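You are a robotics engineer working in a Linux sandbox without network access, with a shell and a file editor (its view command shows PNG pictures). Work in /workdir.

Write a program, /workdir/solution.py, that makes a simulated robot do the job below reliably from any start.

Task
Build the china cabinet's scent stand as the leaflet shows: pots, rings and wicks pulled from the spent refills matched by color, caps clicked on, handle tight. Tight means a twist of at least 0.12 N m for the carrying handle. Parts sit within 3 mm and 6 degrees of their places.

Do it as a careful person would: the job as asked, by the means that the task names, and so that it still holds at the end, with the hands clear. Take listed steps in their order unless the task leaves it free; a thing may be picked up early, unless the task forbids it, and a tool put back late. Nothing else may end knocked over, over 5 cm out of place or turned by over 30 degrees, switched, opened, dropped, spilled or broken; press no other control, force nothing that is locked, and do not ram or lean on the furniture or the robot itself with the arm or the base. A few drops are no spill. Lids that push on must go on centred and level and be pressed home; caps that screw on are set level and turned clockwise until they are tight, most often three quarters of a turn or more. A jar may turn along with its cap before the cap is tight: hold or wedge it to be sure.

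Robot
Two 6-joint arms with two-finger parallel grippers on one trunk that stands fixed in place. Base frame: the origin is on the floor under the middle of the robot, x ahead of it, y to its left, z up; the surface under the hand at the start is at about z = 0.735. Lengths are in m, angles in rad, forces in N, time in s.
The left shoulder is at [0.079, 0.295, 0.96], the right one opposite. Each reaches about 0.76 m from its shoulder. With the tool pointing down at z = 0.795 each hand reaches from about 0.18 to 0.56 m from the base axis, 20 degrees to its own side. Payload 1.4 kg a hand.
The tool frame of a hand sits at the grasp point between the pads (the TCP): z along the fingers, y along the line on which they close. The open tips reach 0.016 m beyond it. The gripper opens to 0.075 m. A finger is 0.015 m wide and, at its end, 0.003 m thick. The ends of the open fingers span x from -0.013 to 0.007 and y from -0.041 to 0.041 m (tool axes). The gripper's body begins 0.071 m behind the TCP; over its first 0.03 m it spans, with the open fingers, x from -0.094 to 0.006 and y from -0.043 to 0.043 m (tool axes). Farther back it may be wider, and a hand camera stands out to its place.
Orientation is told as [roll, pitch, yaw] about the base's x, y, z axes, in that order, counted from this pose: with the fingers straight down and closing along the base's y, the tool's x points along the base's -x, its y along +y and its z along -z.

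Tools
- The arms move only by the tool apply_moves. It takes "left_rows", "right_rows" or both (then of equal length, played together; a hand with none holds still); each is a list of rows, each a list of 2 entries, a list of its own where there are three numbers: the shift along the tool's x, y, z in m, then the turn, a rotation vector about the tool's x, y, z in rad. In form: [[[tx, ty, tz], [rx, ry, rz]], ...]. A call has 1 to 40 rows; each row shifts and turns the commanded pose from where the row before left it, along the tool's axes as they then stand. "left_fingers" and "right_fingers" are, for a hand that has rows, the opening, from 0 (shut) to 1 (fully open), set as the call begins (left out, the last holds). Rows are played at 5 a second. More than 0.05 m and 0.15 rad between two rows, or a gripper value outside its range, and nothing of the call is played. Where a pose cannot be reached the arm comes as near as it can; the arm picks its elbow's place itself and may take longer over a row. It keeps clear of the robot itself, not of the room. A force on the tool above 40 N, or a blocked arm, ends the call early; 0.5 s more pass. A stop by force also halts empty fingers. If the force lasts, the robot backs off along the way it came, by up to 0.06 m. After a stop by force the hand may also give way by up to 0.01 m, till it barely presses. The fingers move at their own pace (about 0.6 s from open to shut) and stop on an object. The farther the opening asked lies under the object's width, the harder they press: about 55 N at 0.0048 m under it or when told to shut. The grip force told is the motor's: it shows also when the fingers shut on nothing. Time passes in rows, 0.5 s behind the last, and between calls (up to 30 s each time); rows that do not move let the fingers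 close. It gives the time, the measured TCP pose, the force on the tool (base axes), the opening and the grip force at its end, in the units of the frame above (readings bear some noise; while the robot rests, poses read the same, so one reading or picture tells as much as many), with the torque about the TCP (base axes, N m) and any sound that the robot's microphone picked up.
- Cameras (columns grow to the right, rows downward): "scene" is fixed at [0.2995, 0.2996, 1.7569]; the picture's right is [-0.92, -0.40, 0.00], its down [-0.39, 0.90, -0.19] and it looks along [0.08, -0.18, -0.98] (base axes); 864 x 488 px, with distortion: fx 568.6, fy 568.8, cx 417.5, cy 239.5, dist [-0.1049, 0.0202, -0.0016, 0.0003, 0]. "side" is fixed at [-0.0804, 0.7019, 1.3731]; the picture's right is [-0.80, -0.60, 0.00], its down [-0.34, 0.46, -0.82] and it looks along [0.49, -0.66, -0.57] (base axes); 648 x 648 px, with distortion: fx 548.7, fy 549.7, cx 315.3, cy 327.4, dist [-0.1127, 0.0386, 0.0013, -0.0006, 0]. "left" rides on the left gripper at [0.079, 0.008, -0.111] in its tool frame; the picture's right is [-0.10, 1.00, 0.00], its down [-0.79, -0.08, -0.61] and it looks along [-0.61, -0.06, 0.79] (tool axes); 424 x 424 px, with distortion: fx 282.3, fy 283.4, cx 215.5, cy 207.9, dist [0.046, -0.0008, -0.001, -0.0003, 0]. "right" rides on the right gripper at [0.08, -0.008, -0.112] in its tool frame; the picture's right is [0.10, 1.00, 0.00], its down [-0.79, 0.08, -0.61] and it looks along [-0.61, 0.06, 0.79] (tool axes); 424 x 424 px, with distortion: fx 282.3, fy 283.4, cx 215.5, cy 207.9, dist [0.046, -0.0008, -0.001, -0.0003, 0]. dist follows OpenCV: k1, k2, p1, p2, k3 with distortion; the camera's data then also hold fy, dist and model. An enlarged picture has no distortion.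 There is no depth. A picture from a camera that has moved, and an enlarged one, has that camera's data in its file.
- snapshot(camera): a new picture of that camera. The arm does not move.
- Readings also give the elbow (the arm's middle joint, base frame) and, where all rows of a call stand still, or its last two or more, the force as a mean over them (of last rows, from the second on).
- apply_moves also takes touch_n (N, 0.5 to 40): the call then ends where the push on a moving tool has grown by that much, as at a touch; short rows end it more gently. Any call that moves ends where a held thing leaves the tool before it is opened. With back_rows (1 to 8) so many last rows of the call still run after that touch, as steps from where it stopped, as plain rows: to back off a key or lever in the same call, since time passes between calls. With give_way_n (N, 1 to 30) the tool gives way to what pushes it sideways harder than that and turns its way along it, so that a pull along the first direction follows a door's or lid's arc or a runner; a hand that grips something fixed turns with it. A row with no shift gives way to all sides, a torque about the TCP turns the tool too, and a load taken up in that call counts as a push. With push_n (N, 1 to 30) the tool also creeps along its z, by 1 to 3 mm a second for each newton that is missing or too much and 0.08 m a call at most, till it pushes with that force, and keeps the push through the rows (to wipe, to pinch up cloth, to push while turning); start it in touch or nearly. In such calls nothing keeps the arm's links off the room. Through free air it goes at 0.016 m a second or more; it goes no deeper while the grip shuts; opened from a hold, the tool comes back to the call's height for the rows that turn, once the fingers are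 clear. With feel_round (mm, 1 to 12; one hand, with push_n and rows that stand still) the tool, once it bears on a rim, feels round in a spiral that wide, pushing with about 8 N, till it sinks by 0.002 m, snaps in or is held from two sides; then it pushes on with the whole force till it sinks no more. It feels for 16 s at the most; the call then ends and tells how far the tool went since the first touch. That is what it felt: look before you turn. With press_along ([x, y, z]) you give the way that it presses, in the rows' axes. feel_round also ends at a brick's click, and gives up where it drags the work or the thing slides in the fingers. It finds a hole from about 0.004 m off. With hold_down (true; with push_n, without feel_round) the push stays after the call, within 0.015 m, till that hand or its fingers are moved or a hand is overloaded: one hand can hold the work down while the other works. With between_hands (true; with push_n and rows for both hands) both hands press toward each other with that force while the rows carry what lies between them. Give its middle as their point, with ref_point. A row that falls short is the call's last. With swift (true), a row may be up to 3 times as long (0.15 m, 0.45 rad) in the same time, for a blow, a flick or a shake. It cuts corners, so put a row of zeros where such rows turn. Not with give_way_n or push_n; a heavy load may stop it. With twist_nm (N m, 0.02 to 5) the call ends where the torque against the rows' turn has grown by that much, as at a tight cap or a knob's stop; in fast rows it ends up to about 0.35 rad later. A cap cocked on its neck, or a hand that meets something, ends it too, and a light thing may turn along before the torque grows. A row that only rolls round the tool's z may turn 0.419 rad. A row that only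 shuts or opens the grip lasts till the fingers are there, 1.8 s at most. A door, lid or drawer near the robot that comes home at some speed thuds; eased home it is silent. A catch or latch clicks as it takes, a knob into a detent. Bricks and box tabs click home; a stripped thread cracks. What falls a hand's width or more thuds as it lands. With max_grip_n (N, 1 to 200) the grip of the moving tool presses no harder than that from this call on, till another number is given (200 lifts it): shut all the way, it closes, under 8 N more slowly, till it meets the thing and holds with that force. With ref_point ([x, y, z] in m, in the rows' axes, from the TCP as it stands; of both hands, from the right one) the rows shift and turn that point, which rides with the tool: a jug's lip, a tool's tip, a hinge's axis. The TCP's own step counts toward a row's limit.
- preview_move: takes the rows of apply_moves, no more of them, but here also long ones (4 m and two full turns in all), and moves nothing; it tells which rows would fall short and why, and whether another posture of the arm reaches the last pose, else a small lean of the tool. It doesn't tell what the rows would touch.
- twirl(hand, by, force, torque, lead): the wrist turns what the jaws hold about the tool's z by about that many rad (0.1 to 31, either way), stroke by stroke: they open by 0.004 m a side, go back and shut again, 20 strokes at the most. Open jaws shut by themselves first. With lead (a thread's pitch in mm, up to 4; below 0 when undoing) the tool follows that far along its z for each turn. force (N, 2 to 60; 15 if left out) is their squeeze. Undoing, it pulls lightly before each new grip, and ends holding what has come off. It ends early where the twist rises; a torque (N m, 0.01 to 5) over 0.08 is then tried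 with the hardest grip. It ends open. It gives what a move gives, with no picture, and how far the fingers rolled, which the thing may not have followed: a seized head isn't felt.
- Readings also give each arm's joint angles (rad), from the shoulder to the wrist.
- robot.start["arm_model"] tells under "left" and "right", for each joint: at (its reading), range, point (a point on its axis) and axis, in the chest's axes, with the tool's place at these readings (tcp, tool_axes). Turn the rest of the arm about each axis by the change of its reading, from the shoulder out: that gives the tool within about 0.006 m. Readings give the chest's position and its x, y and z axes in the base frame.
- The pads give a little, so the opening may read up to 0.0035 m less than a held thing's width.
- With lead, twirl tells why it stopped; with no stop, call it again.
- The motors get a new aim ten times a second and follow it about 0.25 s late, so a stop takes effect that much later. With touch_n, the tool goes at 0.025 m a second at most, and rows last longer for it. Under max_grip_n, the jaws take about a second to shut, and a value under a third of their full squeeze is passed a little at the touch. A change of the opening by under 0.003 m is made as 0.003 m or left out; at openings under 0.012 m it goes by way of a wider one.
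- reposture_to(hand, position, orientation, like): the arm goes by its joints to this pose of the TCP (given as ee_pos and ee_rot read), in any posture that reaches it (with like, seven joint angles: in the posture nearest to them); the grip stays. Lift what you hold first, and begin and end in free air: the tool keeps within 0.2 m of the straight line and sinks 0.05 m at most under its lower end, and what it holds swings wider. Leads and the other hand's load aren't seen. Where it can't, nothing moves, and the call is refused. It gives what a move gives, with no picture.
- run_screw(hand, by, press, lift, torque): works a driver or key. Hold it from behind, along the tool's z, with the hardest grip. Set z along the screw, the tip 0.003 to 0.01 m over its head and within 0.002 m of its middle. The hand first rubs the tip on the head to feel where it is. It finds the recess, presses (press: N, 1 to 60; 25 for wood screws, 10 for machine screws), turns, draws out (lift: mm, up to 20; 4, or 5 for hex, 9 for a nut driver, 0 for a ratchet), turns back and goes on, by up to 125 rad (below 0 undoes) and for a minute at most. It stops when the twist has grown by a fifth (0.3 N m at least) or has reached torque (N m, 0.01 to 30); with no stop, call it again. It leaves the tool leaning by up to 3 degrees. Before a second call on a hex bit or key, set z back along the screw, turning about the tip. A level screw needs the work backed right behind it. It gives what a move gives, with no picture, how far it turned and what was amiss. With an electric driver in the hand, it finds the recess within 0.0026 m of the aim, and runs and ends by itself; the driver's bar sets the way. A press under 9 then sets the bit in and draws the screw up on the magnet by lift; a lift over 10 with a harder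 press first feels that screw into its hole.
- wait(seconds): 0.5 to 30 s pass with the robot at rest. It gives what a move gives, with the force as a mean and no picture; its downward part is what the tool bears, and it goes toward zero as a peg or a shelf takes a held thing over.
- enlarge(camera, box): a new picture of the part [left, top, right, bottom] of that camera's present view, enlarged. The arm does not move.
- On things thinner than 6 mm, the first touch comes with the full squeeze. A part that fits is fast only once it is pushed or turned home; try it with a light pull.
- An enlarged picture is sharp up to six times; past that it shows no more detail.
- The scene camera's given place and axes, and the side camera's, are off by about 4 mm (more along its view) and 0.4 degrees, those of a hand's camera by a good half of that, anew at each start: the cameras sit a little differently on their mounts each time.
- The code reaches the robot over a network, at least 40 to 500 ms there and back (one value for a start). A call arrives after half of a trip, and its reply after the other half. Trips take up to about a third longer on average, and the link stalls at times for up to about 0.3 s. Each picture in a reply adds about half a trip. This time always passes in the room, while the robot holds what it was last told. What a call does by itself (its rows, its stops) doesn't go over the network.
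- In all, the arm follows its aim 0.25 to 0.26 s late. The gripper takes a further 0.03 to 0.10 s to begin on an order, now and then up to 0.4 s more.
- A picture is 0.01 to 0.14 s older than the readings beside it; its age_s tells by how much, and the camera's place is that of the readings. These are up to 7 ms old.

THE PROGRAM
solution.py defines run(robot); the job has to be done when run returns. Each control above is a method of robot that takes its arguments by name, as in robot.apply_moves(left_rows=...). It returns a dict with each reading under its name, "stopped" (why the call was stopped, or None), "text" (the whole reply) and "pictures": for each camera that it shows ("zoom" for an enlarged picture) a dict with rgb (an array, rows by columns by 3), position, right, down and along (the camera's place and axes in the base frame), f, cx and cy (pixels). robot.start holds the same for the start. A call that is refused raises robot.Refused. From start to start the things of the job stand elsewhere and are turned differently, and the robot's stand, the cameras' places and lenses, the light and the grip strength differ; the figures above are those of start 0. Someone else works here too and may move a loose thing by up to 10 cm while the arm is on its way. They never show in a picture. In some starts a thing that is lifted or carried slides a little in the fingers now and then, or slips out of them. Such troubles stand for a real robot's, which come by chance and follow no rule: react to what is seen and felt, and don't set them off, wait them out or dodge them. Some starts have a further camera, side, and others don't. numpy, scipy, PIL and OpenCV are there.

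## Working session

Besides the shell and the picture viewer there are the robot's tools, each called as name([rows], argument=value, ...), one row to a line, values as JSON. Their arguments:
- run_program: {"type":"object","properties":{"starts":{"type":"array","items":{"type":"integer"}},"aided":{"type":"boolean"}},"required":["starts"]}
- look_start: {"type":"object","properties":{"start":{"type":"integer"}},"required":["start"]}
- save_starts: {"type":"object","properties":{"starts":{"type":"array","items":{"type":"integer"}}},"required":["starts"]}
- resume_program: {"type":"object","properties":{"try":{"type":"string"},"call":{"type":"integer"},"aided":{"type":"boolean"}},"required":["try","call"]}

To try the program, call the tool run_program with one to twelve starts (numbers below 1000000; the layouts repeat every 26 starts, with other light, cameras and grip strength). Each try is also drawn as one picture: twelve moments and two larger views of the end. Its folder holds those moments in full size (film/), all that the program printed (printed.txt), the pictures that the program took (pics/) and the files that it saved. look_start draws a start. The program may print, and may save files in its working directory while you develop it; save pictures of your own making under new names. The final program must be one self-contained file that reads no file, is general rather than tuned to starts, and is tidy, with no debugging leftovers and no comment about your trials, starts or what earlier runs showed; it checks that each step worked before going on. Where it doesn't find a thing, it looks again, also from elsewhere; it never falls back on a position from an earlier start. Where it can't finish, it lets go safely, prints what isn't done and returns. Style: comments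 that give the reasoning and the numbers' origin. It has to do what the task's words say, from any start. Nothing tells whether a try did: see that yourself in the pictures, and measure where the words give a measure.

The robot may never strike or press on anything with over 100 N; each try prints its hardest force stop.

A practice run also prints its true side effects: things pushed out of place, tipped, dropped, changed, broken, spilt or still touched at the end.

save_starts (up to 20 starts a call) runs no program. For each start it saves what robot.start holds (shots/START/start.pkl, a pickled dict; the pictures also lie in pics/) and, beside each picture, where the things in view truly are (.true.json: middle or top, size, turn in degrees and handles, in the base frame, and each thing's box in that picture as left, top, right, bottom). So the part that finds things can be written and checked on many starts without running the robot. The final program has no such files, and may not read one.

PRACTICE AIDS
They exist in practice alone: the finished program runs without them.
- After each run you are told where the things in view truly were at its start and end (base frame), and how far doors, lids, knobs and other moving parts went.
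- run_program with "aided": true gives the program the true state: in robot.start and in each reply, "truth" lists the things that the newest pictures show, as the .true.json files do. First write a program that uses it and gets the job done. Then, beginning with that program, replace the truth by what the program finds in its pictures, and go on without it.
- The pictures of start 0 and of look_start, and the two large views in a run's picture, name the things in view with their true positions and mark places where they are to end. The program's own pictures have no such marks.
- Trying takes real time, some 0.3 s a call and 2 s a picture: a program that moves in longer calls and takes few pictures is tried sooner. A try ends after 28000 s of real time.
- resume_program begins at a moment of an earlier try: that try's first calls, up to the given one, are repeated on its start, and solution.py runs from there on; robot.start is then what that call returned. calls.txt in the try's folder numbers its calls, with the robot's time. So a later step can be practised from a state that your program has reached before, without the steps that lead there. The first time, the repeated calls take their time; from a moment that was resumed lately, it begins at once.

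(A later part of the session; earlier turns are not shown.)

```bash
cd /workdir; cat src/g_job.py
```

```text
# -------------------------------------------------------------------- the job

# Heights of a part's foot: the wick's over the refill's and the pot's, the cap's on the pot's
# shoulder, and the handle's over the plate before it is turned.
WICK_IN_REFILL, WICK_IN_POT, CAP_ON_POT, HANDLE_ON_STUD = 0.005, 0.008, 0.0513, 0.007
SIDE_GRIP = Pose(UP * 0.018, hand_down(np.pi, np.pi / 2))  # the helping hand on a refill's body
BODY_WIDTH = 0.0414
ORDER = ("yellow", "purple", "red", "green")  # the far rings first, so that no hand reaches over a part
TIGHT, HANDLE_OPENING = 0.12, 0.046
THREAD = 4  # turns of 1 mm each, as the stud shows them
# The lean that suits each part's seat best, and the most it may have. At 10 degrees the push on
# a cap passes through the wrist's soft joint instead of bending it. Beyond 33 the handle's
# foot is out of the hand camera's view.
SEAT_LEANS = {POT: (17, 52), REFILL: (23, 52), WICK: (23, 52), BOTTLE: (20, 52), CAP: (10, 33), HANDLE: (20, 33)}


class Job:
    def __init__(self, robot):
        self.arms = Arm(robot, "left"), Arm(robot, "right")
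        self.arms[0].other, self.arms[1].other = self.arms[::-1]
        self.robot, self.room = robot, Room()
        self.eyes = Eyes(robot, self.room, self.arms)
        self.stale = True  # whether things may have moved since the last survey
        self.trying = None  # the tool's pose for the grasp or the seat that is under way
        self.seat = None  # where the part goes that is being put on the stand
        note('job', self)

    # ---- getting about

    def travel(self, arm, target, opening=None):
        goal = arm.joints_for(target) if isinstance(target, Pose) else target
        if goal is None:
            raise Trouble(f"out of the {arm.name} arm's reach")
        if opening is not None and abs(opening - arm.width) > 0.004:
            arm.grip(opening)
        way = Space(self.room, arm).route(arm.q, goal, arm.width, arm.load)
        if way is None:
            raise Trouble(f"no clear way for the {arm.name} arm")
        arm.follow(way, 0.75 if arm.thing else 1)

    def park(self, arm):
        """Out of the way; what the hand holds stays as upright as it is."""
        if not arm.parked:
            pitch = np.clip(arm.q[1:4].sum() - arm.rest[1:3].sum(), Q_LOW[3], Q_HIGH[3])
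            self.travel(arm, np.r_[arm.rest[:3], pitch, arm.q[4:]] if arm.thing else arm.rest)

    def viewpoint(self, arm, target, yaw, lean, back, height):
        """Takes the open hand over a point, as near to it as the arm reaches."""
        self.park(arm.other)
        out = np.arctan2(*(target - arm.base)[[1, 0]])
        R = turn(heading(out + np.pi / 2) * -lean) @ hand_down(out + yaw)
        places = [Pose(target - heading(out) * (back + more) + UP * height, R) for more in np.arange(0, 0.4, 0.02)]
        self.travel(arm, next((p for p in places if arm.joints_for(p, 0.03) is not None), places[0]), FULL_OPENING)

    def calibrate(self, arm):
        """Six looks at the bare stand, with the wrist turned differently each time."""
        stand, views, found = self.room.stand, [], 0
        for yaw, lean, back in ((0, 0.15, 0.06), (0.9, 0, 0.09), (1.5, 0.1, 0.1), (0, 0.55, 0.12), (-0.9, 0, 0.09),
                                (-1.5, 0.1, 0.1)):
            self.viewpoint(arm, stand.p, yaw, lean, back, 0.17)
            views.append(arm.look())
            if len(views) in (1, 3):
                arm.find_fingers(views)
            found += arm.locate(views[-1], stand_edges, stand, start=lambda v, p: ring_shift(v, stand, p)) is not None
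        note('cal', arm, found, views)
        if found < 4:
            raise Trouble(f"the {arm.name} hand's camera does not find the stand")
        arm.grey = self.eyes.mat_grey(views[0])

    def survey(self):
        """Finds all loose things anew, with the arms out of the scene camera's view."""
        room = self.room
        for arm in self.arms:
            if room.leaflet:
                self.park(arm)
            elif not arm.parked:  # the hands start well above everything and go up and out from there
                arm.follow(np.linspace(arm.q, arm.rest, 30))
        top = self.eyes.overview()
        if room.leaflet:
            self.eyes.check_stand(top)
        else:
            self.eyes.find_fixtures(top)
        room.missing += [t for t in room.loose if not t.perched]
        room.loose = [t for t in room.loose if t.perched]
        self.eyes.find_parts(top)
        if room.missing:
            self.eyes.find_parts(self.eyes.overview(), on_stand=any(t.pose for t in room.missing))
        self.stale = False
        note('survey', self)

    def seek(self, solid, colour=None):
        """The loose things of a kind; if the scene camera shows none, the hands go looking."""
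        def found():
            return [t for t in self.room.loose if t.solid is solid and colour in (None, t.colour)]

        for arm, y in product(self.arms, (0.05, 0.3)):
            if not found() and not arm.thing:
                self.viewpoint(arm, self.room.mat([0, arm.side * y, 0]), 0, -0.3, 0.05, 0.25)
                self.eyes.find_parts(from_above(arm.look()))
        if not found():
            raise Trouble(f"the {Thing(solid, None, colour)} is nowhere to be seen")
        return found()

    # ---- taking and setting down

    def fetch(self, things, seat, errand, under=()):
        """Takes the handiest of these things, for its seat or for a move toward it."""
        best, most = np.array(SEAT_LEANS[things[0].solid]) * DEG
        leans = [(4 * (lean - best) ** 2, lean) for lean in LEANS if abs(lean) <= most]
        for thing in sorted(things, key=lambda t: min(norm(t.middle - arm.base) for arm in self.arms) - t.upright):
            move = Planner(self.room, self.arms, thing, under).first_move(seat, leans)
            if move:
                way, tool = move
                note('plan', self, thing, way, tool)
                return self.pick(way.arm, thing, tool, errand if way.rest is None else partial(self.set_down, rest=way.rest))
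        for thing in things:
            stroke = not thing.upright and Planner(self.room, self.arms, thing).raking()
            if stroke:
                return self.rake(thing, *stroke)
        raise Trouble(f"the {things[0]} is out of reach")

    def rake(self, thing, arm, tool, stroke):
        """Lays the fingers on a thing with a newton or two and draws it toward the robot."""
        expected, self.stale = thing.middle, True
        self.park(arm.other)
        self.travel(arm, tool + (UP * 0.025 + stroke), RAKE_OPENING)
        with suppress(Trouble):  # the fingers may hide too much of it
            self.eyes.inspect(arm, thing)
        tool = tool + flat(thing.middle - expected)
        note('rake', arm.name, thing, expected, thing.middle, tool.z)
        arm.go(tool + UP * 0.025, 0.01)
        arm.go(tool + UP * -0.008, 0.006)
        arm.shift(stroke, 0.006)
        arm.shift(UP * 0.035)

    def pick(self, arm, thing, tool, errand):
        """Takes a thing from the table, unless a close look calls for another plan."""
        expected, self.trying = copy.copy(thing), tool
        perched, thing.perched = thing.perched, False
        width, opening = widths_for(thing.solid, thing.pose.inv() @ tool)
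        self.park(arm.other)
        self.travel(arm, tool.back(STAND_OFF), opening)
        self.eyes.inspect(arm, thing)
        self.eyes.check_colour(thing)
        was, now = (pose(UP * GRIPS[thing.solid][0]) for pose in (expected.pose, thing.pose))
        turns = [EYE] if thing.upright else [swing(expected.pose.z * k, thing.pose.z * k) for k in (1, np.array([1, 1, 0]))]
        options = []
        for (cost, R), spin, less in product(enumerate(turns), span(8 * DEG, 4 * DEG), (0, 0.003)):
            option = tool.moved(np.r_[now - was, turn_of(turn(UP * spin) @ R)], was).back(less)
            tips = option(whole_hand(FINGER_CORNERS, [ZERO], opening))
            rise = max((self.room.ground(tips, 0.005) + 0.0025 - tips[:, 2]).max(), 0)
            options.append((0.3 * cost + 10 * abs(spin) + 500 * less + 100 * rise, option + UP * rise))
        _, tool = plan_pick(Space(self.room, arm, [thing]), options, opening)
        if tool is None or thing.colour != expected.colour or angle_between(thing.pose.z, expected.pose.z) > 45 * DEG:
            note('replan', thing, tool is None)
            self.room.shunned.append(self.trying)
            return
        self.close_in(arm, tool)
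        if thing.solid is WICK and not thing.upright:  # it is so thin that the tips have to bear on the ground
            arm.shift(UP * -0.010, 0.004)
        self.stale = True
        self.clasp(arm, thing, errand, GRIPS[thing.solid][1], width)
        self.room.loose.remove(thing)
        thing.away = True
        arm.shift(UP * (ENTRY[thing.solid][1] if perched else LIFT), 0.012)

    @staticmethod
    def close_in(arm, tool):
        arm.go(tool.back(0.025))
        arm.go(tool, 0.01)
        arm.settle(tool, 1.0 * MM, tries=3)

    def clasp(self, arm, thing, errand, least, most):
        held = arm.pose.inv() @ thing.pose
        arm.grip(0)
        note('clasp', self, arm, thing, held)
        if not least - 0.004 < arm.width < most + 0.004:
            raise Trouble(f"the fingers shut to {arm.width / MM:.1f} mm on the {thing}")
        if arm.width < least + 0.002:  # the pads have brought its axis midway between them
            at = held.inv().p[2] * UP
            R = swing(held.z, held.z * [1, 0, 1]) @ held.R
            held = Pose(held(at) * [1, 0, 1] - R @ at, R)
        arm.thing, arm.held, arm.errand, arm.setbacks = thing, held, errand, 0

    def let_go(self, arm, more=0.013):
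        arm.thing, self.stale = None, True
        arm.grip(arm.width + more)
        arm.shift(-STAND_OFF * arm.pose.z, 0.015)

    def set_down(self, arm, rest):
        """Carries the tool to `rest` and there sets the held thing on the ground."""
        thing = arm.thing
        self.park(arm.other)
        self.travel(arm, rest + UP * 0.03)
        if (rest @ arm.held).z[2] > 0.9:
            self.eyes.in_hand(arm)
            level = rest.moved(np.r_[ZERO, turn_of(swing((rest @ arm.held).z, UP))], rest.p)
            if plan_place(Space(self.room, arm), [(0, level + UP * 0.002)], *arm.load)[1]:
                rest = level
        skin = (rest @ arm.held)(thing.solid.skin)
        rest = rest + UP * (self.room.ground(skin) - skin[:, 2]).max()
        arm.go(rest + UP * 0.008, 0.01)
        arm.go(rest + UP * -0.003, 0.004)
        thing.pose = rest @ arm.held + flat(arm.pose.p - rest.p)
        self.room.loose.append(thing)
        self.let_go(arm)
        note('down', self, arm, thing)

    def put_aside(self, arm):
        """Sets the held thing down on any free spot: standing, or else the way it hangs."""
        thing, planner = arm.thing, Planner(self.room, self.arms, arm.thing)
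        hanging = Pose(R=(arm.pose @ arm.held).R)
        hanging = hanging + -(flat(hanging.z) * thing.solid.height / 2 + UP * hanging(thing.solid.skin)[:, 2].min())
        level = lying(thing.solid, ZERO, 0, thing.solid.height / 2)
        level = [level.spun(spin) for spin in SPINS if abs((level.spun(spin) @ arm.held.inv()).R[2, 1]) < 0.12]
        for poses in ([Pose()] * (thing.solid is not WICK), level, [hanging]):
            def there(spot):
                options = [option for pose in poses for option in round_axis(Pose(spot), pose @ arm.held.inv())]
                return plan_place(planner.spaces[arm], options, *arm.load)

            _, rest = cheapest(planner.spots(arm), there, 2)
            if rest:
                return self.set_down(arm, rest)
        raise Trouble(f"no room to set the {thing} down")

    # ---- putting a part on the stand

    def insert(self, arm, seat, under=(), spins=SPINS, slants=(0,)):
        """Lowers the held part on to its seat. Where it stops on the rim instead, it is lifted and
        tried a little nearer or farther, the direction that one camera judges worst."""
        entry, hover = ENTRY[arm.thing.solid]
        self.park(arm.other)
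        options = [(12 * abs(slant), tool.moved(np.r_[ZERO, slant * tool.R[:, 1]], seat(UP * 0.85 * entry)))
                   for _, tool in round_axis(seat, arm.held.inv(), spins) for slant in slants]
        _, tool = plan_place(Space(self.room, arm, under), options, *arm.load, hover)
        if tool is None:
            raise Trouble(f"held like this, the {arm.thing} can't be brought to its place")
        self.seat, self.trying, seat = seat, tool, tool @ arm.held
        self.travel(arm, tool + hover * seat.z)
        self.eyes.sight_stand(arm)
        for offset in np.array([0, 0, 2, -2, 4, -4]) * MM:
            if not self.eyes.in_hand(arm):
                raise Trouble(f"the {arm.thing} has shifted in the fingers")
            aim = seat + offset * unit(flat(tool.R[:, 0]))
            above = aim.back(-entry - 0.005) @ arm.held.inv()
            arm.go(above, 0.01)
            self.eyes.sight_stand(arm)
            arm.settle(above, point=arm.held.p)
            note('above', self, arm, aim)
            height = self.lower(arm, aim, entry - np.array([0, 4, 8, 13]) * MM)
            note('lowered', self, arm, aim, height)
            if height < entry - 4 * MM:
                return aim
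            arm.shift(UP * 0.02, 0.01)
        raise Trouble(f"the {arm.thing} does not go in")

    @staticmethod
    def lower(arm, seat, heights):
        """Lowers the held part's foot step by step down the seat's axis; tells how high it stays."""
        def foot():
            return seat.inv()(arm.pose(arm.held.p))

        level = foot()[2]
        for height in heights:
            arm.shift(seat.R @ (UP * (height - level) - 0.5 * flat(foot())), 0.006)
            level = height
        return foot()[2]

    def leave(self, arm, seat):
        arm.thing.pose = seat
        self.room.built.append(arm.thing)
        self.let_go(arm)

    def check_seated(self, arm, thing):
        """Looks from outside whether a part that was let go sits home."""
        seat = thing.pose
        self.eyes.sight_stand(arm)
        self.room.built.remove(thing)
        self.room.loose.append(thing)
        thing.perched = True
        self.eyes.inspect(arm, thing, 3 * DEG)
        note('left', self, arm, thing, seat)
        if norm((thing.middle - seat(UP * thing.solid.height / 2)) * [1, 1, 0.8]) > 0.004:
            raise Trouble(f"the {thing} does not sit home")
        thing.pose, thing.perched = seat, False
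        self.room.loose.remove(thing)
        self.room.built.append(thing)

    def seat_pot(self, arm):
        pot, seat = arm.thing, self.room.ring(arm.thing.colour)
        self.insert(arm, seat)
        self.leave(arm, seat)
        self.check_seated(arm, pot)

    def insert_wick(self, arm):
        wick, pot = arm.thing, self.room.placed(POT, arm.thing.colour)
        seat = pot.pose + UP * WICK_IN_POT
        # The mouth leaves it 4 mm each way, so at need it goes in on a slant and drops the rest of the way.
< truncated lines 301-336 >
... can be stood up again. Leaning it a little spares both wrists."""
        room, facing = self.room, held.inv().R[:, 1]
        spaces = {a: Space(room, a, other=False) for a in self.arms}
        places = lattice(span(0.09, 0.03) - 0.03, span(0.24, 0.03), np.arange(0.1, 0.23, 0.025))
        clear = cdist(room.mat(places)[:, :2], spaces[arm].cloud[:, :2]).min(1)
        costs = 15 * np.maximum(-0.03 - places[:, 0], 0) + 15 * np.maximum(0.06 - clear, 0) + 5 * places[:, 2]

        def surcharge(option):
            place, yaw, tilt = option
            bottle = Pose(place, turn(UP * -arm.side * yaw * DEG) @ turn([0, -tilt * DEG, 0]))
            mine = bottle.spun(np.pi / 2 - np.arctan2(facing[1], facing[0])) @ held.inv()
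            theirs = bottle @ SIDE_GRIP
            stations = [(arm, mine + 0.085 * bottle.z, 0.04, None), (arm.other, theirs.back(STAND_OFF), 0.065, None),
                        (arm, mine, 0.04, (REFILL, held)), (arm.other, theirs, 0.065, None)]
            postures = list(takewhile(lambda q: q is not None, (a.joints_for(tool, 0.05) for a, tool, _, _ in stations)))
            if len(postures) < len(stations):
                return NOTHING
            gap = min(spaces[s[0]].gap(q, *s[1:]) for q, s in zip(postures, stations))
            return sum(map(awkwardness, postures)) / 2 + narrowness(gap - 0.015), (mine, theirs)

        _, meeting = cheapest([(cost + (tilt * DEG) ** 2, (place, yaw, tilt)) for cost, place in zip(costs, room.mat(places))
                               for yaw in (70, 90, 110) for tilt in (0, 15, 30)], surcharge)
        if meeting is None:
            raise Trouble("the hands have no room to meet")
        return meeting

    def pull_wick(self, arm):
        refill, helper = arm.thing, arm.other
        self.park(helper)
        if not self.eyes.in_hand(arm):
            self.check_bottle(arm)
        mine, theirs = self.plan_meeting(arm, arm.held)
        side_grip = (mine @ arm.held).inv() @ theirs
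        self.travel(arm, mine)
        self.eyes.in_hand(arm)
        refill.pose = expected = arm.pose @ arm.held
        self.travel(helper, (expected @ side_grip).back(STAND_OFF), 0.068)
        self.eyes.inspect(helper, refill, 2 * DEG)
        refill.pose = expected + (refill.pose(side_grip.p) - expected(side_grip.p))
        self.close_in(helper, refill.pose @ side_grip)
        errand = partial(self.take_back, meeting=helper.q, grip=arm.held.inv())
        self.clasp(helper, refill, errand, BODY_WIDTH, BODY_WIDTH)
        start, arm.heard = arm.pose.p, ""
        try:
            arm.shift(0.085 * refill.pose.z, 0.006)
        finally:
            note('pull', self, arm, arm.reply["text"])
            if "pop" in arm.heard or not (arm.lost or helper.lost or norm(arm.pose.p - start) < 0.06):
                self.part(arm)

    def part(self, arm):
        """From here on the refill is two things, of which this hand has the wick."""
        refill = arm.thing
        refill.solid = BOTTLE
        arm.thing, arm.errand, arm.setbacks = Thing(WICK, refill.pose, refill.colour), self.insert_wick, 0
        arm.held = arm.held @ Pose(UP * WICK_IN_REFILL)

    def check_bottle(self, arm):
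        """A refill that doesn't show in the hand may be down to its bare wick."""
        refill, held, setbacks = arm.thing, arm.held, arm.setbacks
        self.part(arm)
        if self.eyes.in_hand(arm):
            self.room.missing.append(refill)
            raise Trouble(f"the {refill} has fallen off its wick")
        refill.solid = REFILL
        arm.thing, arm.held, arm.errand, arm.setbacks = refill, held, self.pull_wick, setbacks
        raise Trouble(f"the {refill} has shifted in the fingers")

    def take_back(self, helper, meeting, grip):
        """The helper's level hold can't set the bottle down, so the other hand takes it by its top."""
        bottle, arm = helper.thing, helper.other
        grip, width = Pose(UP * GRIPS[bottle.solid][0], grip.R), GRIPS[bottle.solid][1]
        there = helper.true_at(meeting) @ helper.held @ grip
        self.travel(arm, there.back(STAND_OFF) + UP * 0.02, widths_for(bottle.solid, grip)[1])
        self.travel(helper, meeting)
        self.eyes.in_hand(helper)
        bottle.pose = expected = helper.pose @ helper.held
        arm.go((expected @ grip).back(STAND_OFF))
        self.eyes.inspect(arm, bottle, 4 * DEG)
        self.close_in(arm, bottle.pose @ grip)
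        self.clasp(arm, bottle, self.put_back if bottle.solid is BOTTLE else self.pull_wick, width, width)
        self.let_go(helper, 0.025)

    def put_back(self, arm):
        """Stands a refill where and how it stood, or as nearly so as there is room for."""
        self.park(arm.other)
        options = [(min(20 * spin ** 2, 20) + 100 * norm(shift), (arm.thing.home + shift).spun(spin) @ arm.held.inv())
                   for spin in span(np.pi, 8 * DEG) for shift in [ZERO, *(0.025 * spokes(6))]]
        _, rest = plan_place(Space(self.room, arm), options, *arm.load)
        if rest is None:
            return self.put_aside(arm)
        refill = arm.thing
        self.set_down(arm, rest)
        refill.away = False

    # ---- the handle

    def plan_stroke(self, arm, held, seat):
        """The longest clockwise turn that the arm can give the handle, as spins from first to last."""
        space, spins = Space(self.room, arm, [self.room.placed(HANDLE)], other=False), np.arange(360, -360, -6) * DEG
        tools = [seat.spun(spin) @ held.inv() for spin in spins[:60]]
        postures = [arm.joints_for(tool, 0.08) for tool in tools]
        free = [q is not None and space.gap(q, tool, HANDLE_OPENING) > 0.004 for q, tool in zip(postures, tools)] * 2
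        runs = [(next((n for n in range(36) if not free[i + n]), 36), i) for i in range(60)]
        length, first = max(runs)
        return spins[first:first + length]

    def start_handle(self, arm):
        """Sets the handle on the stud. From then on it is never lifted: the stand would come along."""
        seat = self.room.stand + UP * HANDLE_ON_STUD
        spins = self.plan_stroke(arm, arm.held, seat)
        if len(spins) < 8:
            raise Trouble("no room to turn the handle")
        self.insert(arm, seat, spins=spins[:4])
        arm.thing.pose = seat
        self.room.built.append(arm.thing)
        arm.thing = None
        self.screw(arm, arm.held.inv(), spins)

    def resume_handle(self):
        """Takes hold of the handle where it stands on the stud."""
        seat = self.room.placed(HANDLE).pose
        grips = [grip_pose(HANDLE, lean) for lean in LEANS[1:7]]
        spins, arm, grip = max(((self.plan_stroke(arm, grip.inv(), seat), arm, grip) for arm in self.arms for grip in grips),
                               key=lambda plan: min(len(plan[0]), 25) + 5 * plan[2].z[2] ** 2)
        if len(spins) < 8:
            raise Trouble("no room to turn the handle")
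        tool = seat.spun(spins[len(spins) // 2]) @ grip
        self.park(arm.other)
        self.travel(arm, tool.back(STAND_OFF), HANDLE_OPENING)
        self.eyes.sight_stand(arm)
        self.close_in(arm, tool)
        arm.grip(0)
        if arm.width < 0.002:  # it has fallen off
            handle, self.room.turns = self.room.placed(HANDLE), 0.0
            self.room.built.remove(handle)
            self.room.missing.append(handle)
        self.regrip_handle(arm)
        self.screw(arm, grip, spins)

    @staticmethod
    def regrip_handle(arm):
        arm.grip(0)
        if abs(arm.width - GRIPS[HANDLE][1]) > 0.004:
            raise Trouble("the fingers miss the handle")

    def screw(self, arm, grip, spins):
        """Turns the handle stroke by stroke, until it twice stops a twist well over the one asked for."""
        room, seat, stops = self.room, self.room.placed(HANDLE).pose, 0

        def spin_now():
            R = seat.R.T @ (arm.pose @ grip.inv()).R
            return spins.mean() + (np.arctan2(R[1, 0], R[0, 0]) - spins.mean() + np.pi) % (2 * np.pi) - np.pi

        def reading(spin):
            q = arm.joints_for(seat.spun(spin) @ grip, -0.1)
            if q is None:
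                raise Trouble("the handle is out of reach")
            return forward(arm.base, q)[0]

        def aims(last, step, rise):
            first = spin_now()
            return [reading(spin) + offset + UP * (rise - min(room.turns, THREAD) * MM)
                    for spin in np.linspace(first, last, int(abs(first - last) / step) + 2)[1:]]

        offset = arm.aim.p - reading(spin_now()).p  # with the few newtons down that keep the thread engaged
        last_turn = room.turns + 7
        while room.turns < last_turn:
            first = spin_now()
            try:
                # Slowly toward the end, as the arm runs on for a quarter of a second after a stop.
                arm.play(aims(spins[-1], 0.125 if room.turns < THREAD - 1 else 0.06, 0), twist_nm=TIGHT * (1.6 + 0.4 * stops))
                stops = 0
            except Trouble as stop:
                if "torque" not in str(stop):
                    raise
                stops = 1 if first - spin_now() > 0.6 else stops + 1
            room.turns += (first - spin_now()) / (2 * np.pi)
            note('stroke', self, arm, room.turns * 2 * np.pi, stops)
            if stops == 2 and room.turns < THREAD - 1:
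                raise Trouble("the handle jams")
            if stops == 2:
                room.tight = True
                return self.let_go(arm)
            arm.grip(HANDLE_OPENING)
            arm.play(aims(spins[0], 0.135, 0.004))
            self.regrip_handle(arm)
        raise Trouble("the handle does not come tight")

    # ---- the order of work

    def undone(self):
        """The steps that are still open, in the leaflet's order, and last the bottles that have fallen or strayed."""
        room = self.room
        steps = [(solid, colour) for solid in (POT, WICK, CAP) for colour in ORDER]
        strays = [(BOTTLE, t.colour) for t in room.loose + room.missing if t.solid is BOTTLE and (t.away or not t.upright)]
        return [step for step in steps if not room.placed(*step)] + [(HANDLE, None)] * (not room.tight) + strays

    def busy(self):
        """The arms that hold something; a wick goes first, as its hand has to take the bottle back."""
        return sorted((arm for arm in self.arms if arm.thing), key=lambda arm: arm.thing.solid is not WICK)

    def advance(self):
        """Does the next piece of work; False when there is none."""
        room = self.room
        for arm in self.busy():
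            arm.errand(arm)
            return True
        if self.stale:
            self.survey()
        for arm in self.arms:
            if arm.grey is None:
                self.calibrate(arm)
        if not self.undone():
            return False
        solid, colour = self.undone()[0]
        pot, wick = room.placed(POT, colour), room.placed(WICK, colour)
        if solid is BOTTLE:
            self.fetch(self.seek(BOTTLE, colour), self.seek(BOTTLE, colour)[0].home, self.put_back)
        elif solid is POT:
            self.fetch(self.seek(POT, colour), room.ring(colour), self.seat_pot)
        elif solid is WICK and any(t.solid is WICK and t.colour == colour for t in room.loose + room.missing):
            self.fetch(self.seek(WICK, colour), pot.pose + UP * WICK_IN_POT, self.insert_wick, [pot])
        elif solid is WICK:
            self.fetch(self.seek(REFILL, colour), pot.pose, self.pull_wick, [pot])
        elif solid is CAP:
            self.fetch(self.seek(CAP), pot.pose + UP * CAP_ON_POT, self.cap_pot, [pot, wick])
        elif room.placed(HANDLE):
            self.resume_handle()
        else:
            self.fetch(self.seek(HANDLE), room.stand + UP * HANDLE_ON_STUD, self.start_handle)
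        return True

    def recover(self):
        """Gets the hands clear after a setback and looks what has moved. What is still held gets
        one more chance in that grip; then it is set down, to be taken anew."""
        self.stale = True
        self.room.shunned += [self.trying] if self.trying else []
        self.arms[0].call("wait", seconds=0.5)
        for arm in self.arms:
            thing, lost = arm.thing, arm.lost
            if lost or thing and thing is arm.other.thing and not arm.other.lost and arm.width > arm.other.width:
                arm.thing = None
            if lost and arm.other.thing is not thing:
                thing.pose = arm.pose @ arm.held
                thing.perched = thing.solid is not HANDLE and self.seat and norm(flat(thing.pose.p - self.seat.p)) < 0.006
                if thing.perched:  # it has fallen straight on to its seat, if it is anywhere on the stand
                    thing.pose = self.seat
                (self.room.loose if thing.perched else self.room.missing).append(thing)
        for arm in sorted(self.arms, key=lambda arm: arm.thing is not None):
            if not arm.parked:
                self.withdraw(arm)
        for arm in self.busy()[:1]:
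            arm.setbacks += 1
            if arm.setbacks > (3 if arm.thing.solid in (WICK, BOTTLE) else 1):  # these two are awkward to take anew
                arm.errand = self.put_back if arm.thing.solid is REFILL and arm.setbacks == 2 else self.put_aside
        self.survey()

    @staticmethod
    def withdraw(arm):
        """An empty hand opens and backs out; a full one goes straight up."""
        steps = [0.02 * UP] * 3
        if not arm.thing:
            arm.grip(min(arm.width + 0.015, FULL_OPENING) if arm.width > 0.002 else 0.04)
            steps = [-0.05 * arm.pose.z, 0.05 * UP]
        for step in steps:
            if arm.joints_for(arm.pose + step, 0.02) is not None:
                arm.shift(step)

    def give_up(self):
        """Sets down what the hands still hold and gets them clear."""
        for arm in self.arms:
            for errand in (self.put_back, self.put_aside):
                with suppress(Trouble):
                    if arm.thing and (arm.thing.solid in (REFILL, BOTTLE) or errand == self.put_aside):
                        errand(arm)
            with suppress(Trouble):
                self.park(arm)


def run(robot):
    job, fewest, tries = Job(robot), np.inf, 0
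    while tries < 32:  # a step takes two to eight pieces of work if all goes well
        tries += 1
        try:
            if not job.advance():
                print("The scent stand is built.")
                return
        except Trouble as trouble:
            print(f"Setback: {trouble}.")
            tries += 1
            try:
                job.recover()
            except Trouble as trouble:
                print(f"Setback: {trouble}.")
        if len(job.undone()) < fewest:
            fewest, tries, job.room.shunned = len(job.undone()), 0, []
    job.give_up()
    print("Not done:", ", ".join(str(Thing(solid, None, colour)) for solid, colour in job.undone()))
```

```bash
cd /workdir; sed -n 298,340p src/g_job.py; cat src/f_plan.py
```

```text
        wick, pot = arm.thing, self.room.placed(POT, arm.thing.colour)
        seat = pot.pose + UP * WICK_IN_POT
        # The mouth leaves it 4 mm each way, so at need it goes in on a slant and drops the rest of the way.
        aim = self.insert(arm, seat, [pot], slants=span(12 * DEG, 6 * DEG))
        self.lower(arm, aim, np.array([28, 16, 6][:1 if angle_between(aim.z, UP) > 3 * DEG else 3]) * MM)
        self.leave(arm, seat)
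        self.check_seated(arm, wick)

    def cap_pot(self, arm):
        colour = next(c for c in ORDER if not self.room.placed(CAP, c))
        under = [self.room.placed(solid, colour) for solid in (POT, WICK)]
        seat, arm.heard = under[0].pose + UP * CAP_ON_POT, ""
        self.insert(arm, seat, under)
        if not self.press(arm):
            raise Trouble("the cap does not click")
        arm.thing.colour = colour
        self.leave(arm, seat)

    def press(self, arm):
        """Presses the held cap down, harder each time, until it is heard to snap on."""
        rest = arm.aim
        for force in np.arange(8, 37, 4.0):
            if "snap" in arm.heard:
                break
            try:
                arm.play(arm.line(arm.straining(rest, -UP * force, arm.held.p), 0.008))
            except Trouble:  # the arm gives no more
                break
            finally:
                note('press', self, arm, force, arm.reply["text"])
        arm.play(arm.line(rest, 0.012))
        return "snap" in arm.heard

    # ---- the wicks: one hand lifts the refill by its wick, the other holds the bottle against the pull

    def plan_meeting(self, arm, held):
        """Where the helper holds the bottle's body, level from the far side, while the other hand
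        has it from above. That is low over the bare mat and away from the table's edge, so that
        a bottle that falls can be stood up again. Leaning it a little spares both wrists."""
        room, facing = self.room, held.inv().R[:, 1]
        spaces = {a: Space(room, a, other=False) for a in self.arms}
        places = lattice(span(0.09, 0.03) - 0.03, span(0.24, 0.03), np.arange(0.1, 0.23, 0.025))
        clear = cdist(room.mat(places)[:, :2], spaces[arm].cloud[:, :2]).min(1)


# ------------------------------------------------------------------- planning

# Where along its axis a part is taken, how wide it is there, and how much wider the fingers open.
GRIPS = {POT: (0.033, 0.043, 0.018), REFILL: (0.083, 0.007, 0.020), WICK: (0.078, 0.007, 0.020),
         BOTTLE: (0.064, 0.019, 0.018), CAP: (0.021, 0.0315, 0.018), HANDLE: (0.114, 0.0286, 0.020)}
# How far over its seat a part meets the ring, mouth, neck or stud, and from where it is lined up.
ENTRY = {POT: (RING_TOP, 0.03), WICK: (0.052, 0.065), REFILL: (0, 0.08), BOTTLE: (0, 0.03), CAP: (0.009, 0.045),
         HANDLE: (0.008, 0.03)}
STAND_OFF = 0.055  # the hand looks from this far before it goes in, and leaves as far
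LIFT = 0.04
RAKE_OPENING = 0.013  # the fingers make a groove that a cap stays in
SPINS = np.arange(0, 360, 12) * DEG
LEANS = np.array([0, 10, 20, 27, 33, 39, 45, 52, -12, -25, -40]) * DEG  # beyond 52 the camera meets the table
# Costs: 1 is a gap of 6 mm, or a joint at the end of its range.
MOVE, NOTHING = 1.5, (np.inf, None)

# One move of a thing: an arm takes it with `grip` (the tool in the thing's frame) and carries
# it until the tool is at `rest`, or to its seat if that is None. `cost` covers all from there on.
Way = namedtuple("Way", "cost arm grip rest")


def grip_pose(solid, lean, upright=True):
    """A lean about the closing line keeps the pads flat on the part. On a lying part the hand
    stays far enough back for the fingertips to clear the ground."""
    return Pose(UP * GRIPS[solid][0], hand_down(0, lean)).back(0 if upright else max(0.023 - solid.radius, 0))


def widths_for(solid, grip):
    """The most that the jaws can have between them, and their opening for that. A cap is 15 mm
    longer across its corners than it is wide."""
    width = GRIPS[solid][1] + min(0.03 * abs(grip.R[2, 1]), 0.015)
    return width, width + GRIPS[solid][2]


def cheapest(options, surcharge, least=0.0):
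    """The best of (cost, item) pairs, once a surcharge is added that is slow to work out.
    The search ends when no surcharge above `least` could do better."""
    best = NOTHING
    for cost, item in sorted(options, key=lambda option: option[0]):
        if cost + least >= best[0]:
            break
        more, result = surcharge(item)
        if cost + more < best[0]:
            best = cost + more, result
    return best


def narrowness(gap):
    return np.inf if gap < 2 * MM else 2 * (max(0.013 - gap, 0) / 0.01) ** 2


def best_tool(space, options, stations, gripping=True):
    """The best of (cost, tool pose) pairs. stations(tool) lists the (tool, opening, load)
    that the hand passes through for it; all have to be within reach and clear."""
    reachable = []
    for cost, tool in options:
        slant = abs(tool.R[2, 1]) * gripping  # fingers that close on a slant roll a lying thing away
        if slant < 0.3 and tool.z[2] < -0.3 and space.arm.joints_for(tool, 0.02) is not None:
            postures = [space.arm.joints_for(station[0], 0.02) for station in stations(tool)]
            if all(q is not None for q in postures):
                cost += 2 * sum(norm(tool.since(p) * [1, 1, 1, 0.1, 0.1, 0.1]) < 0.035 for p in space.room.shunned)
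                reachable.append((cost + 6 * slant ** 2 + max(map(awkwardness, postures)), (tool, postures)))

    def surcharge(item):
        gap = Space.FAR
        for q, station in zip(item[1], stations(item[0])):
            gap = min(gap, space.gap(q, *station, grazing=4))
            if narrowness(gap) == np.inf:
                break
        return narrowness(gap), item[0]

    return cheapest(reachable, surcharge, 0.1)


def plan_pick(space, options, opening):
    return best_tool(space, options, lambda tool: [(tool.back(d), opening, None) for d in (0, 0.02, STAND_OFF)]
                     + [(tool + UP * LIFT, opening, None)])


def plan_place(space, options, solid, held, hover=0.03):
    width = widths_for(solid, held.inv())[0]
    return best_tool(space, options, lambda tool: [(tool.back(d), width + 0.013, None) for d in (0, 0.02, STAND_OFF)]
                     + [(tool + UP * hover, width, (solid, held))])


def round_axis(pose, grip, spins=SPINS):
    """A grip on a turned part, from every side."""
    return [(0, pose.spun(spin) @ grip) for spin in spins]


class Planner:
    """Works out, backward from its seat, the moves that bring a thing there: it may have
    to be stood up first, and before that to be laid where and how a hand can stand it up."""

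    def __init__(self, room, arms, thing, under=()):
        self.room, self.thing, self.solid, self.under = room, thing, thing.solid, under
        self.spaces = {arm: Space(room, arm, [thing], other=False) for arm in arms}

    def spots(self, arm):
        """Places on the mat that are clear of everything, each with its cost for an arm."""
        others = np.vstack([t.pose(t.solid.skin[::4]) for t in self.room.things if t is not self.thing])
        spots = self.room.mat(lattice(span(0.12, 0.03), span(0.36, 0.03), [0]))
        spots = spots[self.room.ground(spots, 0.03) == MAT_Z]
        clear, far = cdist(spots[:, :2], others[:, :2]).min(1), norm((spots - arm.base)[:, :2])
        costs = 10 * np.maximum(0.08 - clear, 0) + 3 * np.abs(far - 0.42)
        return [(costs[i], tuple(spots[i])) for i in np.flatnonzero((clear > 0.04) & (far < 0.62))]

    def take(self, pose, ways):
        """The best of the ways for the thing at a pose, with the tool's pose for the grasp."""
        spins = SPINS
        if pose.z[2] < 0.9:
            spins = np.arctan2(pose.R[2, 1], pose.R[2, 0]) + np.array([-12, 0, 12, 168, 180, 192]) * DEG

        def surcharge(way):
            cost, tool = plan_pick(self.spaces[way.arm], round_axis(pose, way.grip, spins), widths_for(self.solid, way.grip)[1])
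            return cost, (way, tool)

        return cheapest([(way.cost, way) for way in ways], surcharge, 0.2)

    def seating(self, seat, grips):
        ways = []
        for arm in self.spaces:
            space = Space(self.room, arm, [self.thing, *self.under], other=False)
            for cost, grip in grips:
                more, _ = plan_place(space, round_axis(seat, grip), self.solid, grip.inv(), ENTRY[self.solid][1])
                ways.append(Way(cost + more, arm, grip, None))
        return [way for way in ways if way.cost < np.inf]

    def standing(self, later):
        """Ways to stand the thing where one of the later ways can take it. A lying thing is
        taken with the hand leaning one way, and set down with the hand leaning the other."""
        onward = cache(lambda spot: self.take(Pose(spot), later)[0])
        least, ways = min((way.cost for way in later), default=np.inf), []
        for arm, space in self.spaces.items():
            for lean in (10, 27, 42, 52) if self.thing.upright else (46, 52, -40):
                grip = grip_pose(self.solid, lean * DEG, self.thing.upright)

                def surcharge(spot):
                    cost, tool = plan_place(space, round_axis(Pose(spot), grip), self.solid, grip.inv())
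                    return cost + (onward(spot) if tool else 0), tool

                cost, rest = cheapest(self.spots(arm), surcharge, least + 1)
                ways.append(Way(MOVE + cost, arm, grip, rest))
        return [way for way in ways if way.cost < np.inf]

    def laying(self, later):
        """The best way to lay a lying thing where a later way can take it or, failing that, just
        nearer. A cap is so nearly a ball that the jaws hold it at any angle to its axis; that lets
        the arm take it from its own side, at full stretch."""
        solid, height = self.solid, GRIPS[self.solid][0]
        yaw = np.arctan2(*self.thing.pose.z[[1, 0]])
        point = self.thing.pose(UP * height)
        pose = lying(solid, point - UP * solid.radius, yaw, height)
        least = min((way.cost for way in later), default=0)
        onward = cache(lambda spot, i: min(self.take(lying(solid, spot, YAWS[i], height), later)[0] - least, 5))
        grasps = []
        for (arm, space), askew in product(self.spaces.items(), YAWS if solid is CAP else (0, np.pi)):
            tools = [(100 * more, Pose(point, hand_down(yaw + askew, lean * DEG)).back(max(0.0215 - solid.radius, 0) + more))
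                     for lean in (10, 24, 32, 38, 43, 47, 50) for more in (0, 0.004)]
            cost, tool = plan_pick(space, tools, widths_for(solid, pose.inv() @ tools[0][1])[1])
            grasps.append((cost + 2 * min(abs(np.sin(askew)), 0.6), (arm, tool)))  # square on, the hold is surest

        def surcharge(grasp):
            arm, tool = grasp
            grip = pose.inv() @ tool

            def there(place):
                spot, i = place
                rest = lying(solid, spot, YAWS[i], height) @ grip
                cost = plan_place(self.spaces[arm], [(0, rest)], solid, grip.inv())[0]
                if cost < np.inf:  # it may come to lie a little askew
                    cost += np.mean([onward(spot, k % len(YAWS)) for k in (i - 1, i, i + 1)])
                return cost, rest

            cost, rest = cheapest([(cost, (spot, i)) for cost, spot in self.spots(arm) for i in range(len(YAWS))], there, 1.5)
            return MOVE + least + cost, (Way(cost, arm, grip, rest), tool)

        return cheapest(grasps, surcharge, MOVE + least + 2.5)

    def raking(self):
        """For a lying thing that is too far to grip: an arm, the pose in which its fingers lie
        over the thing with their tips behind it, and the stroke that draws it nearer. Rolled
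        to the side, the hand can lie flatter and so reaches up to 5 cm farther."""
        middle, skin, plans = self.thing.middle, self.thing.pose(self.solid.skin), []
        for arm, space in self.spaces.items():
            out, options = unit(flat(middle - arm.base)), []
            behind = min(((skin - middle) @ out).max(), 0.022)
            for lean, roll, more in product(range(42, 73, 5), (0, 45, -45, 90, -90), (0.006, 0, -0.005)):
                axes = hand_down(np.arctan2(out[1], out[0]), lean * DEG)
                tool = Pose(middle + (behind + more) * out + UP * 0.04, axes).spun(roll * DEG).back(0.016)
                for _ in range(6):  # down until it touches
                    tool = tool + UP * -finger_gaps(tool.inv()(skin), RAKE_OPENING).min()
                options.append((lean / 20 - 200 * more, tool))
            stroke = -0.04 * out
            cost, tool = best_tool(space, options, lambda tool: [(tool + shift, RAKE_OPENING, None) for shift in
                                                                 (ZERO, stroke, UP * 0.025, stroke + UP * 0.025)], False)
            plans.append((cost, tool and (arm, tool, stroke)))
        return min(plans, key=lambda plan: plan[0])[1]

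    def first_move(self, seat, leans):
        """The way and the grasp to begin with; None if there is none. `leans` lists (cost, lean) for the seat."""
        def seating(upright):
            return self.seating(seat, [(cost, grip_pose(self.solid, lean, upright)) for cost, lean in leans])

        ways = seating(self.thing.upright)
        best, least = self.take(self.thing.pose, ways), min((way.cost for way in ways), default=0)
        if best[0] > least + MOVE + 1 and self.solid is not WICK:
            ways = self.standing(seating(True))
            best = min(best, self.take(self.thing.pose, ways), key=lambda option: option[0])
            if best[0] > min((way.cost for way in ways), default=0) + MOVE + 2 and not self.thing.upright:
                best = min(best, self.laying(ways), key=lambda option: option[0])
        return best[1]
```

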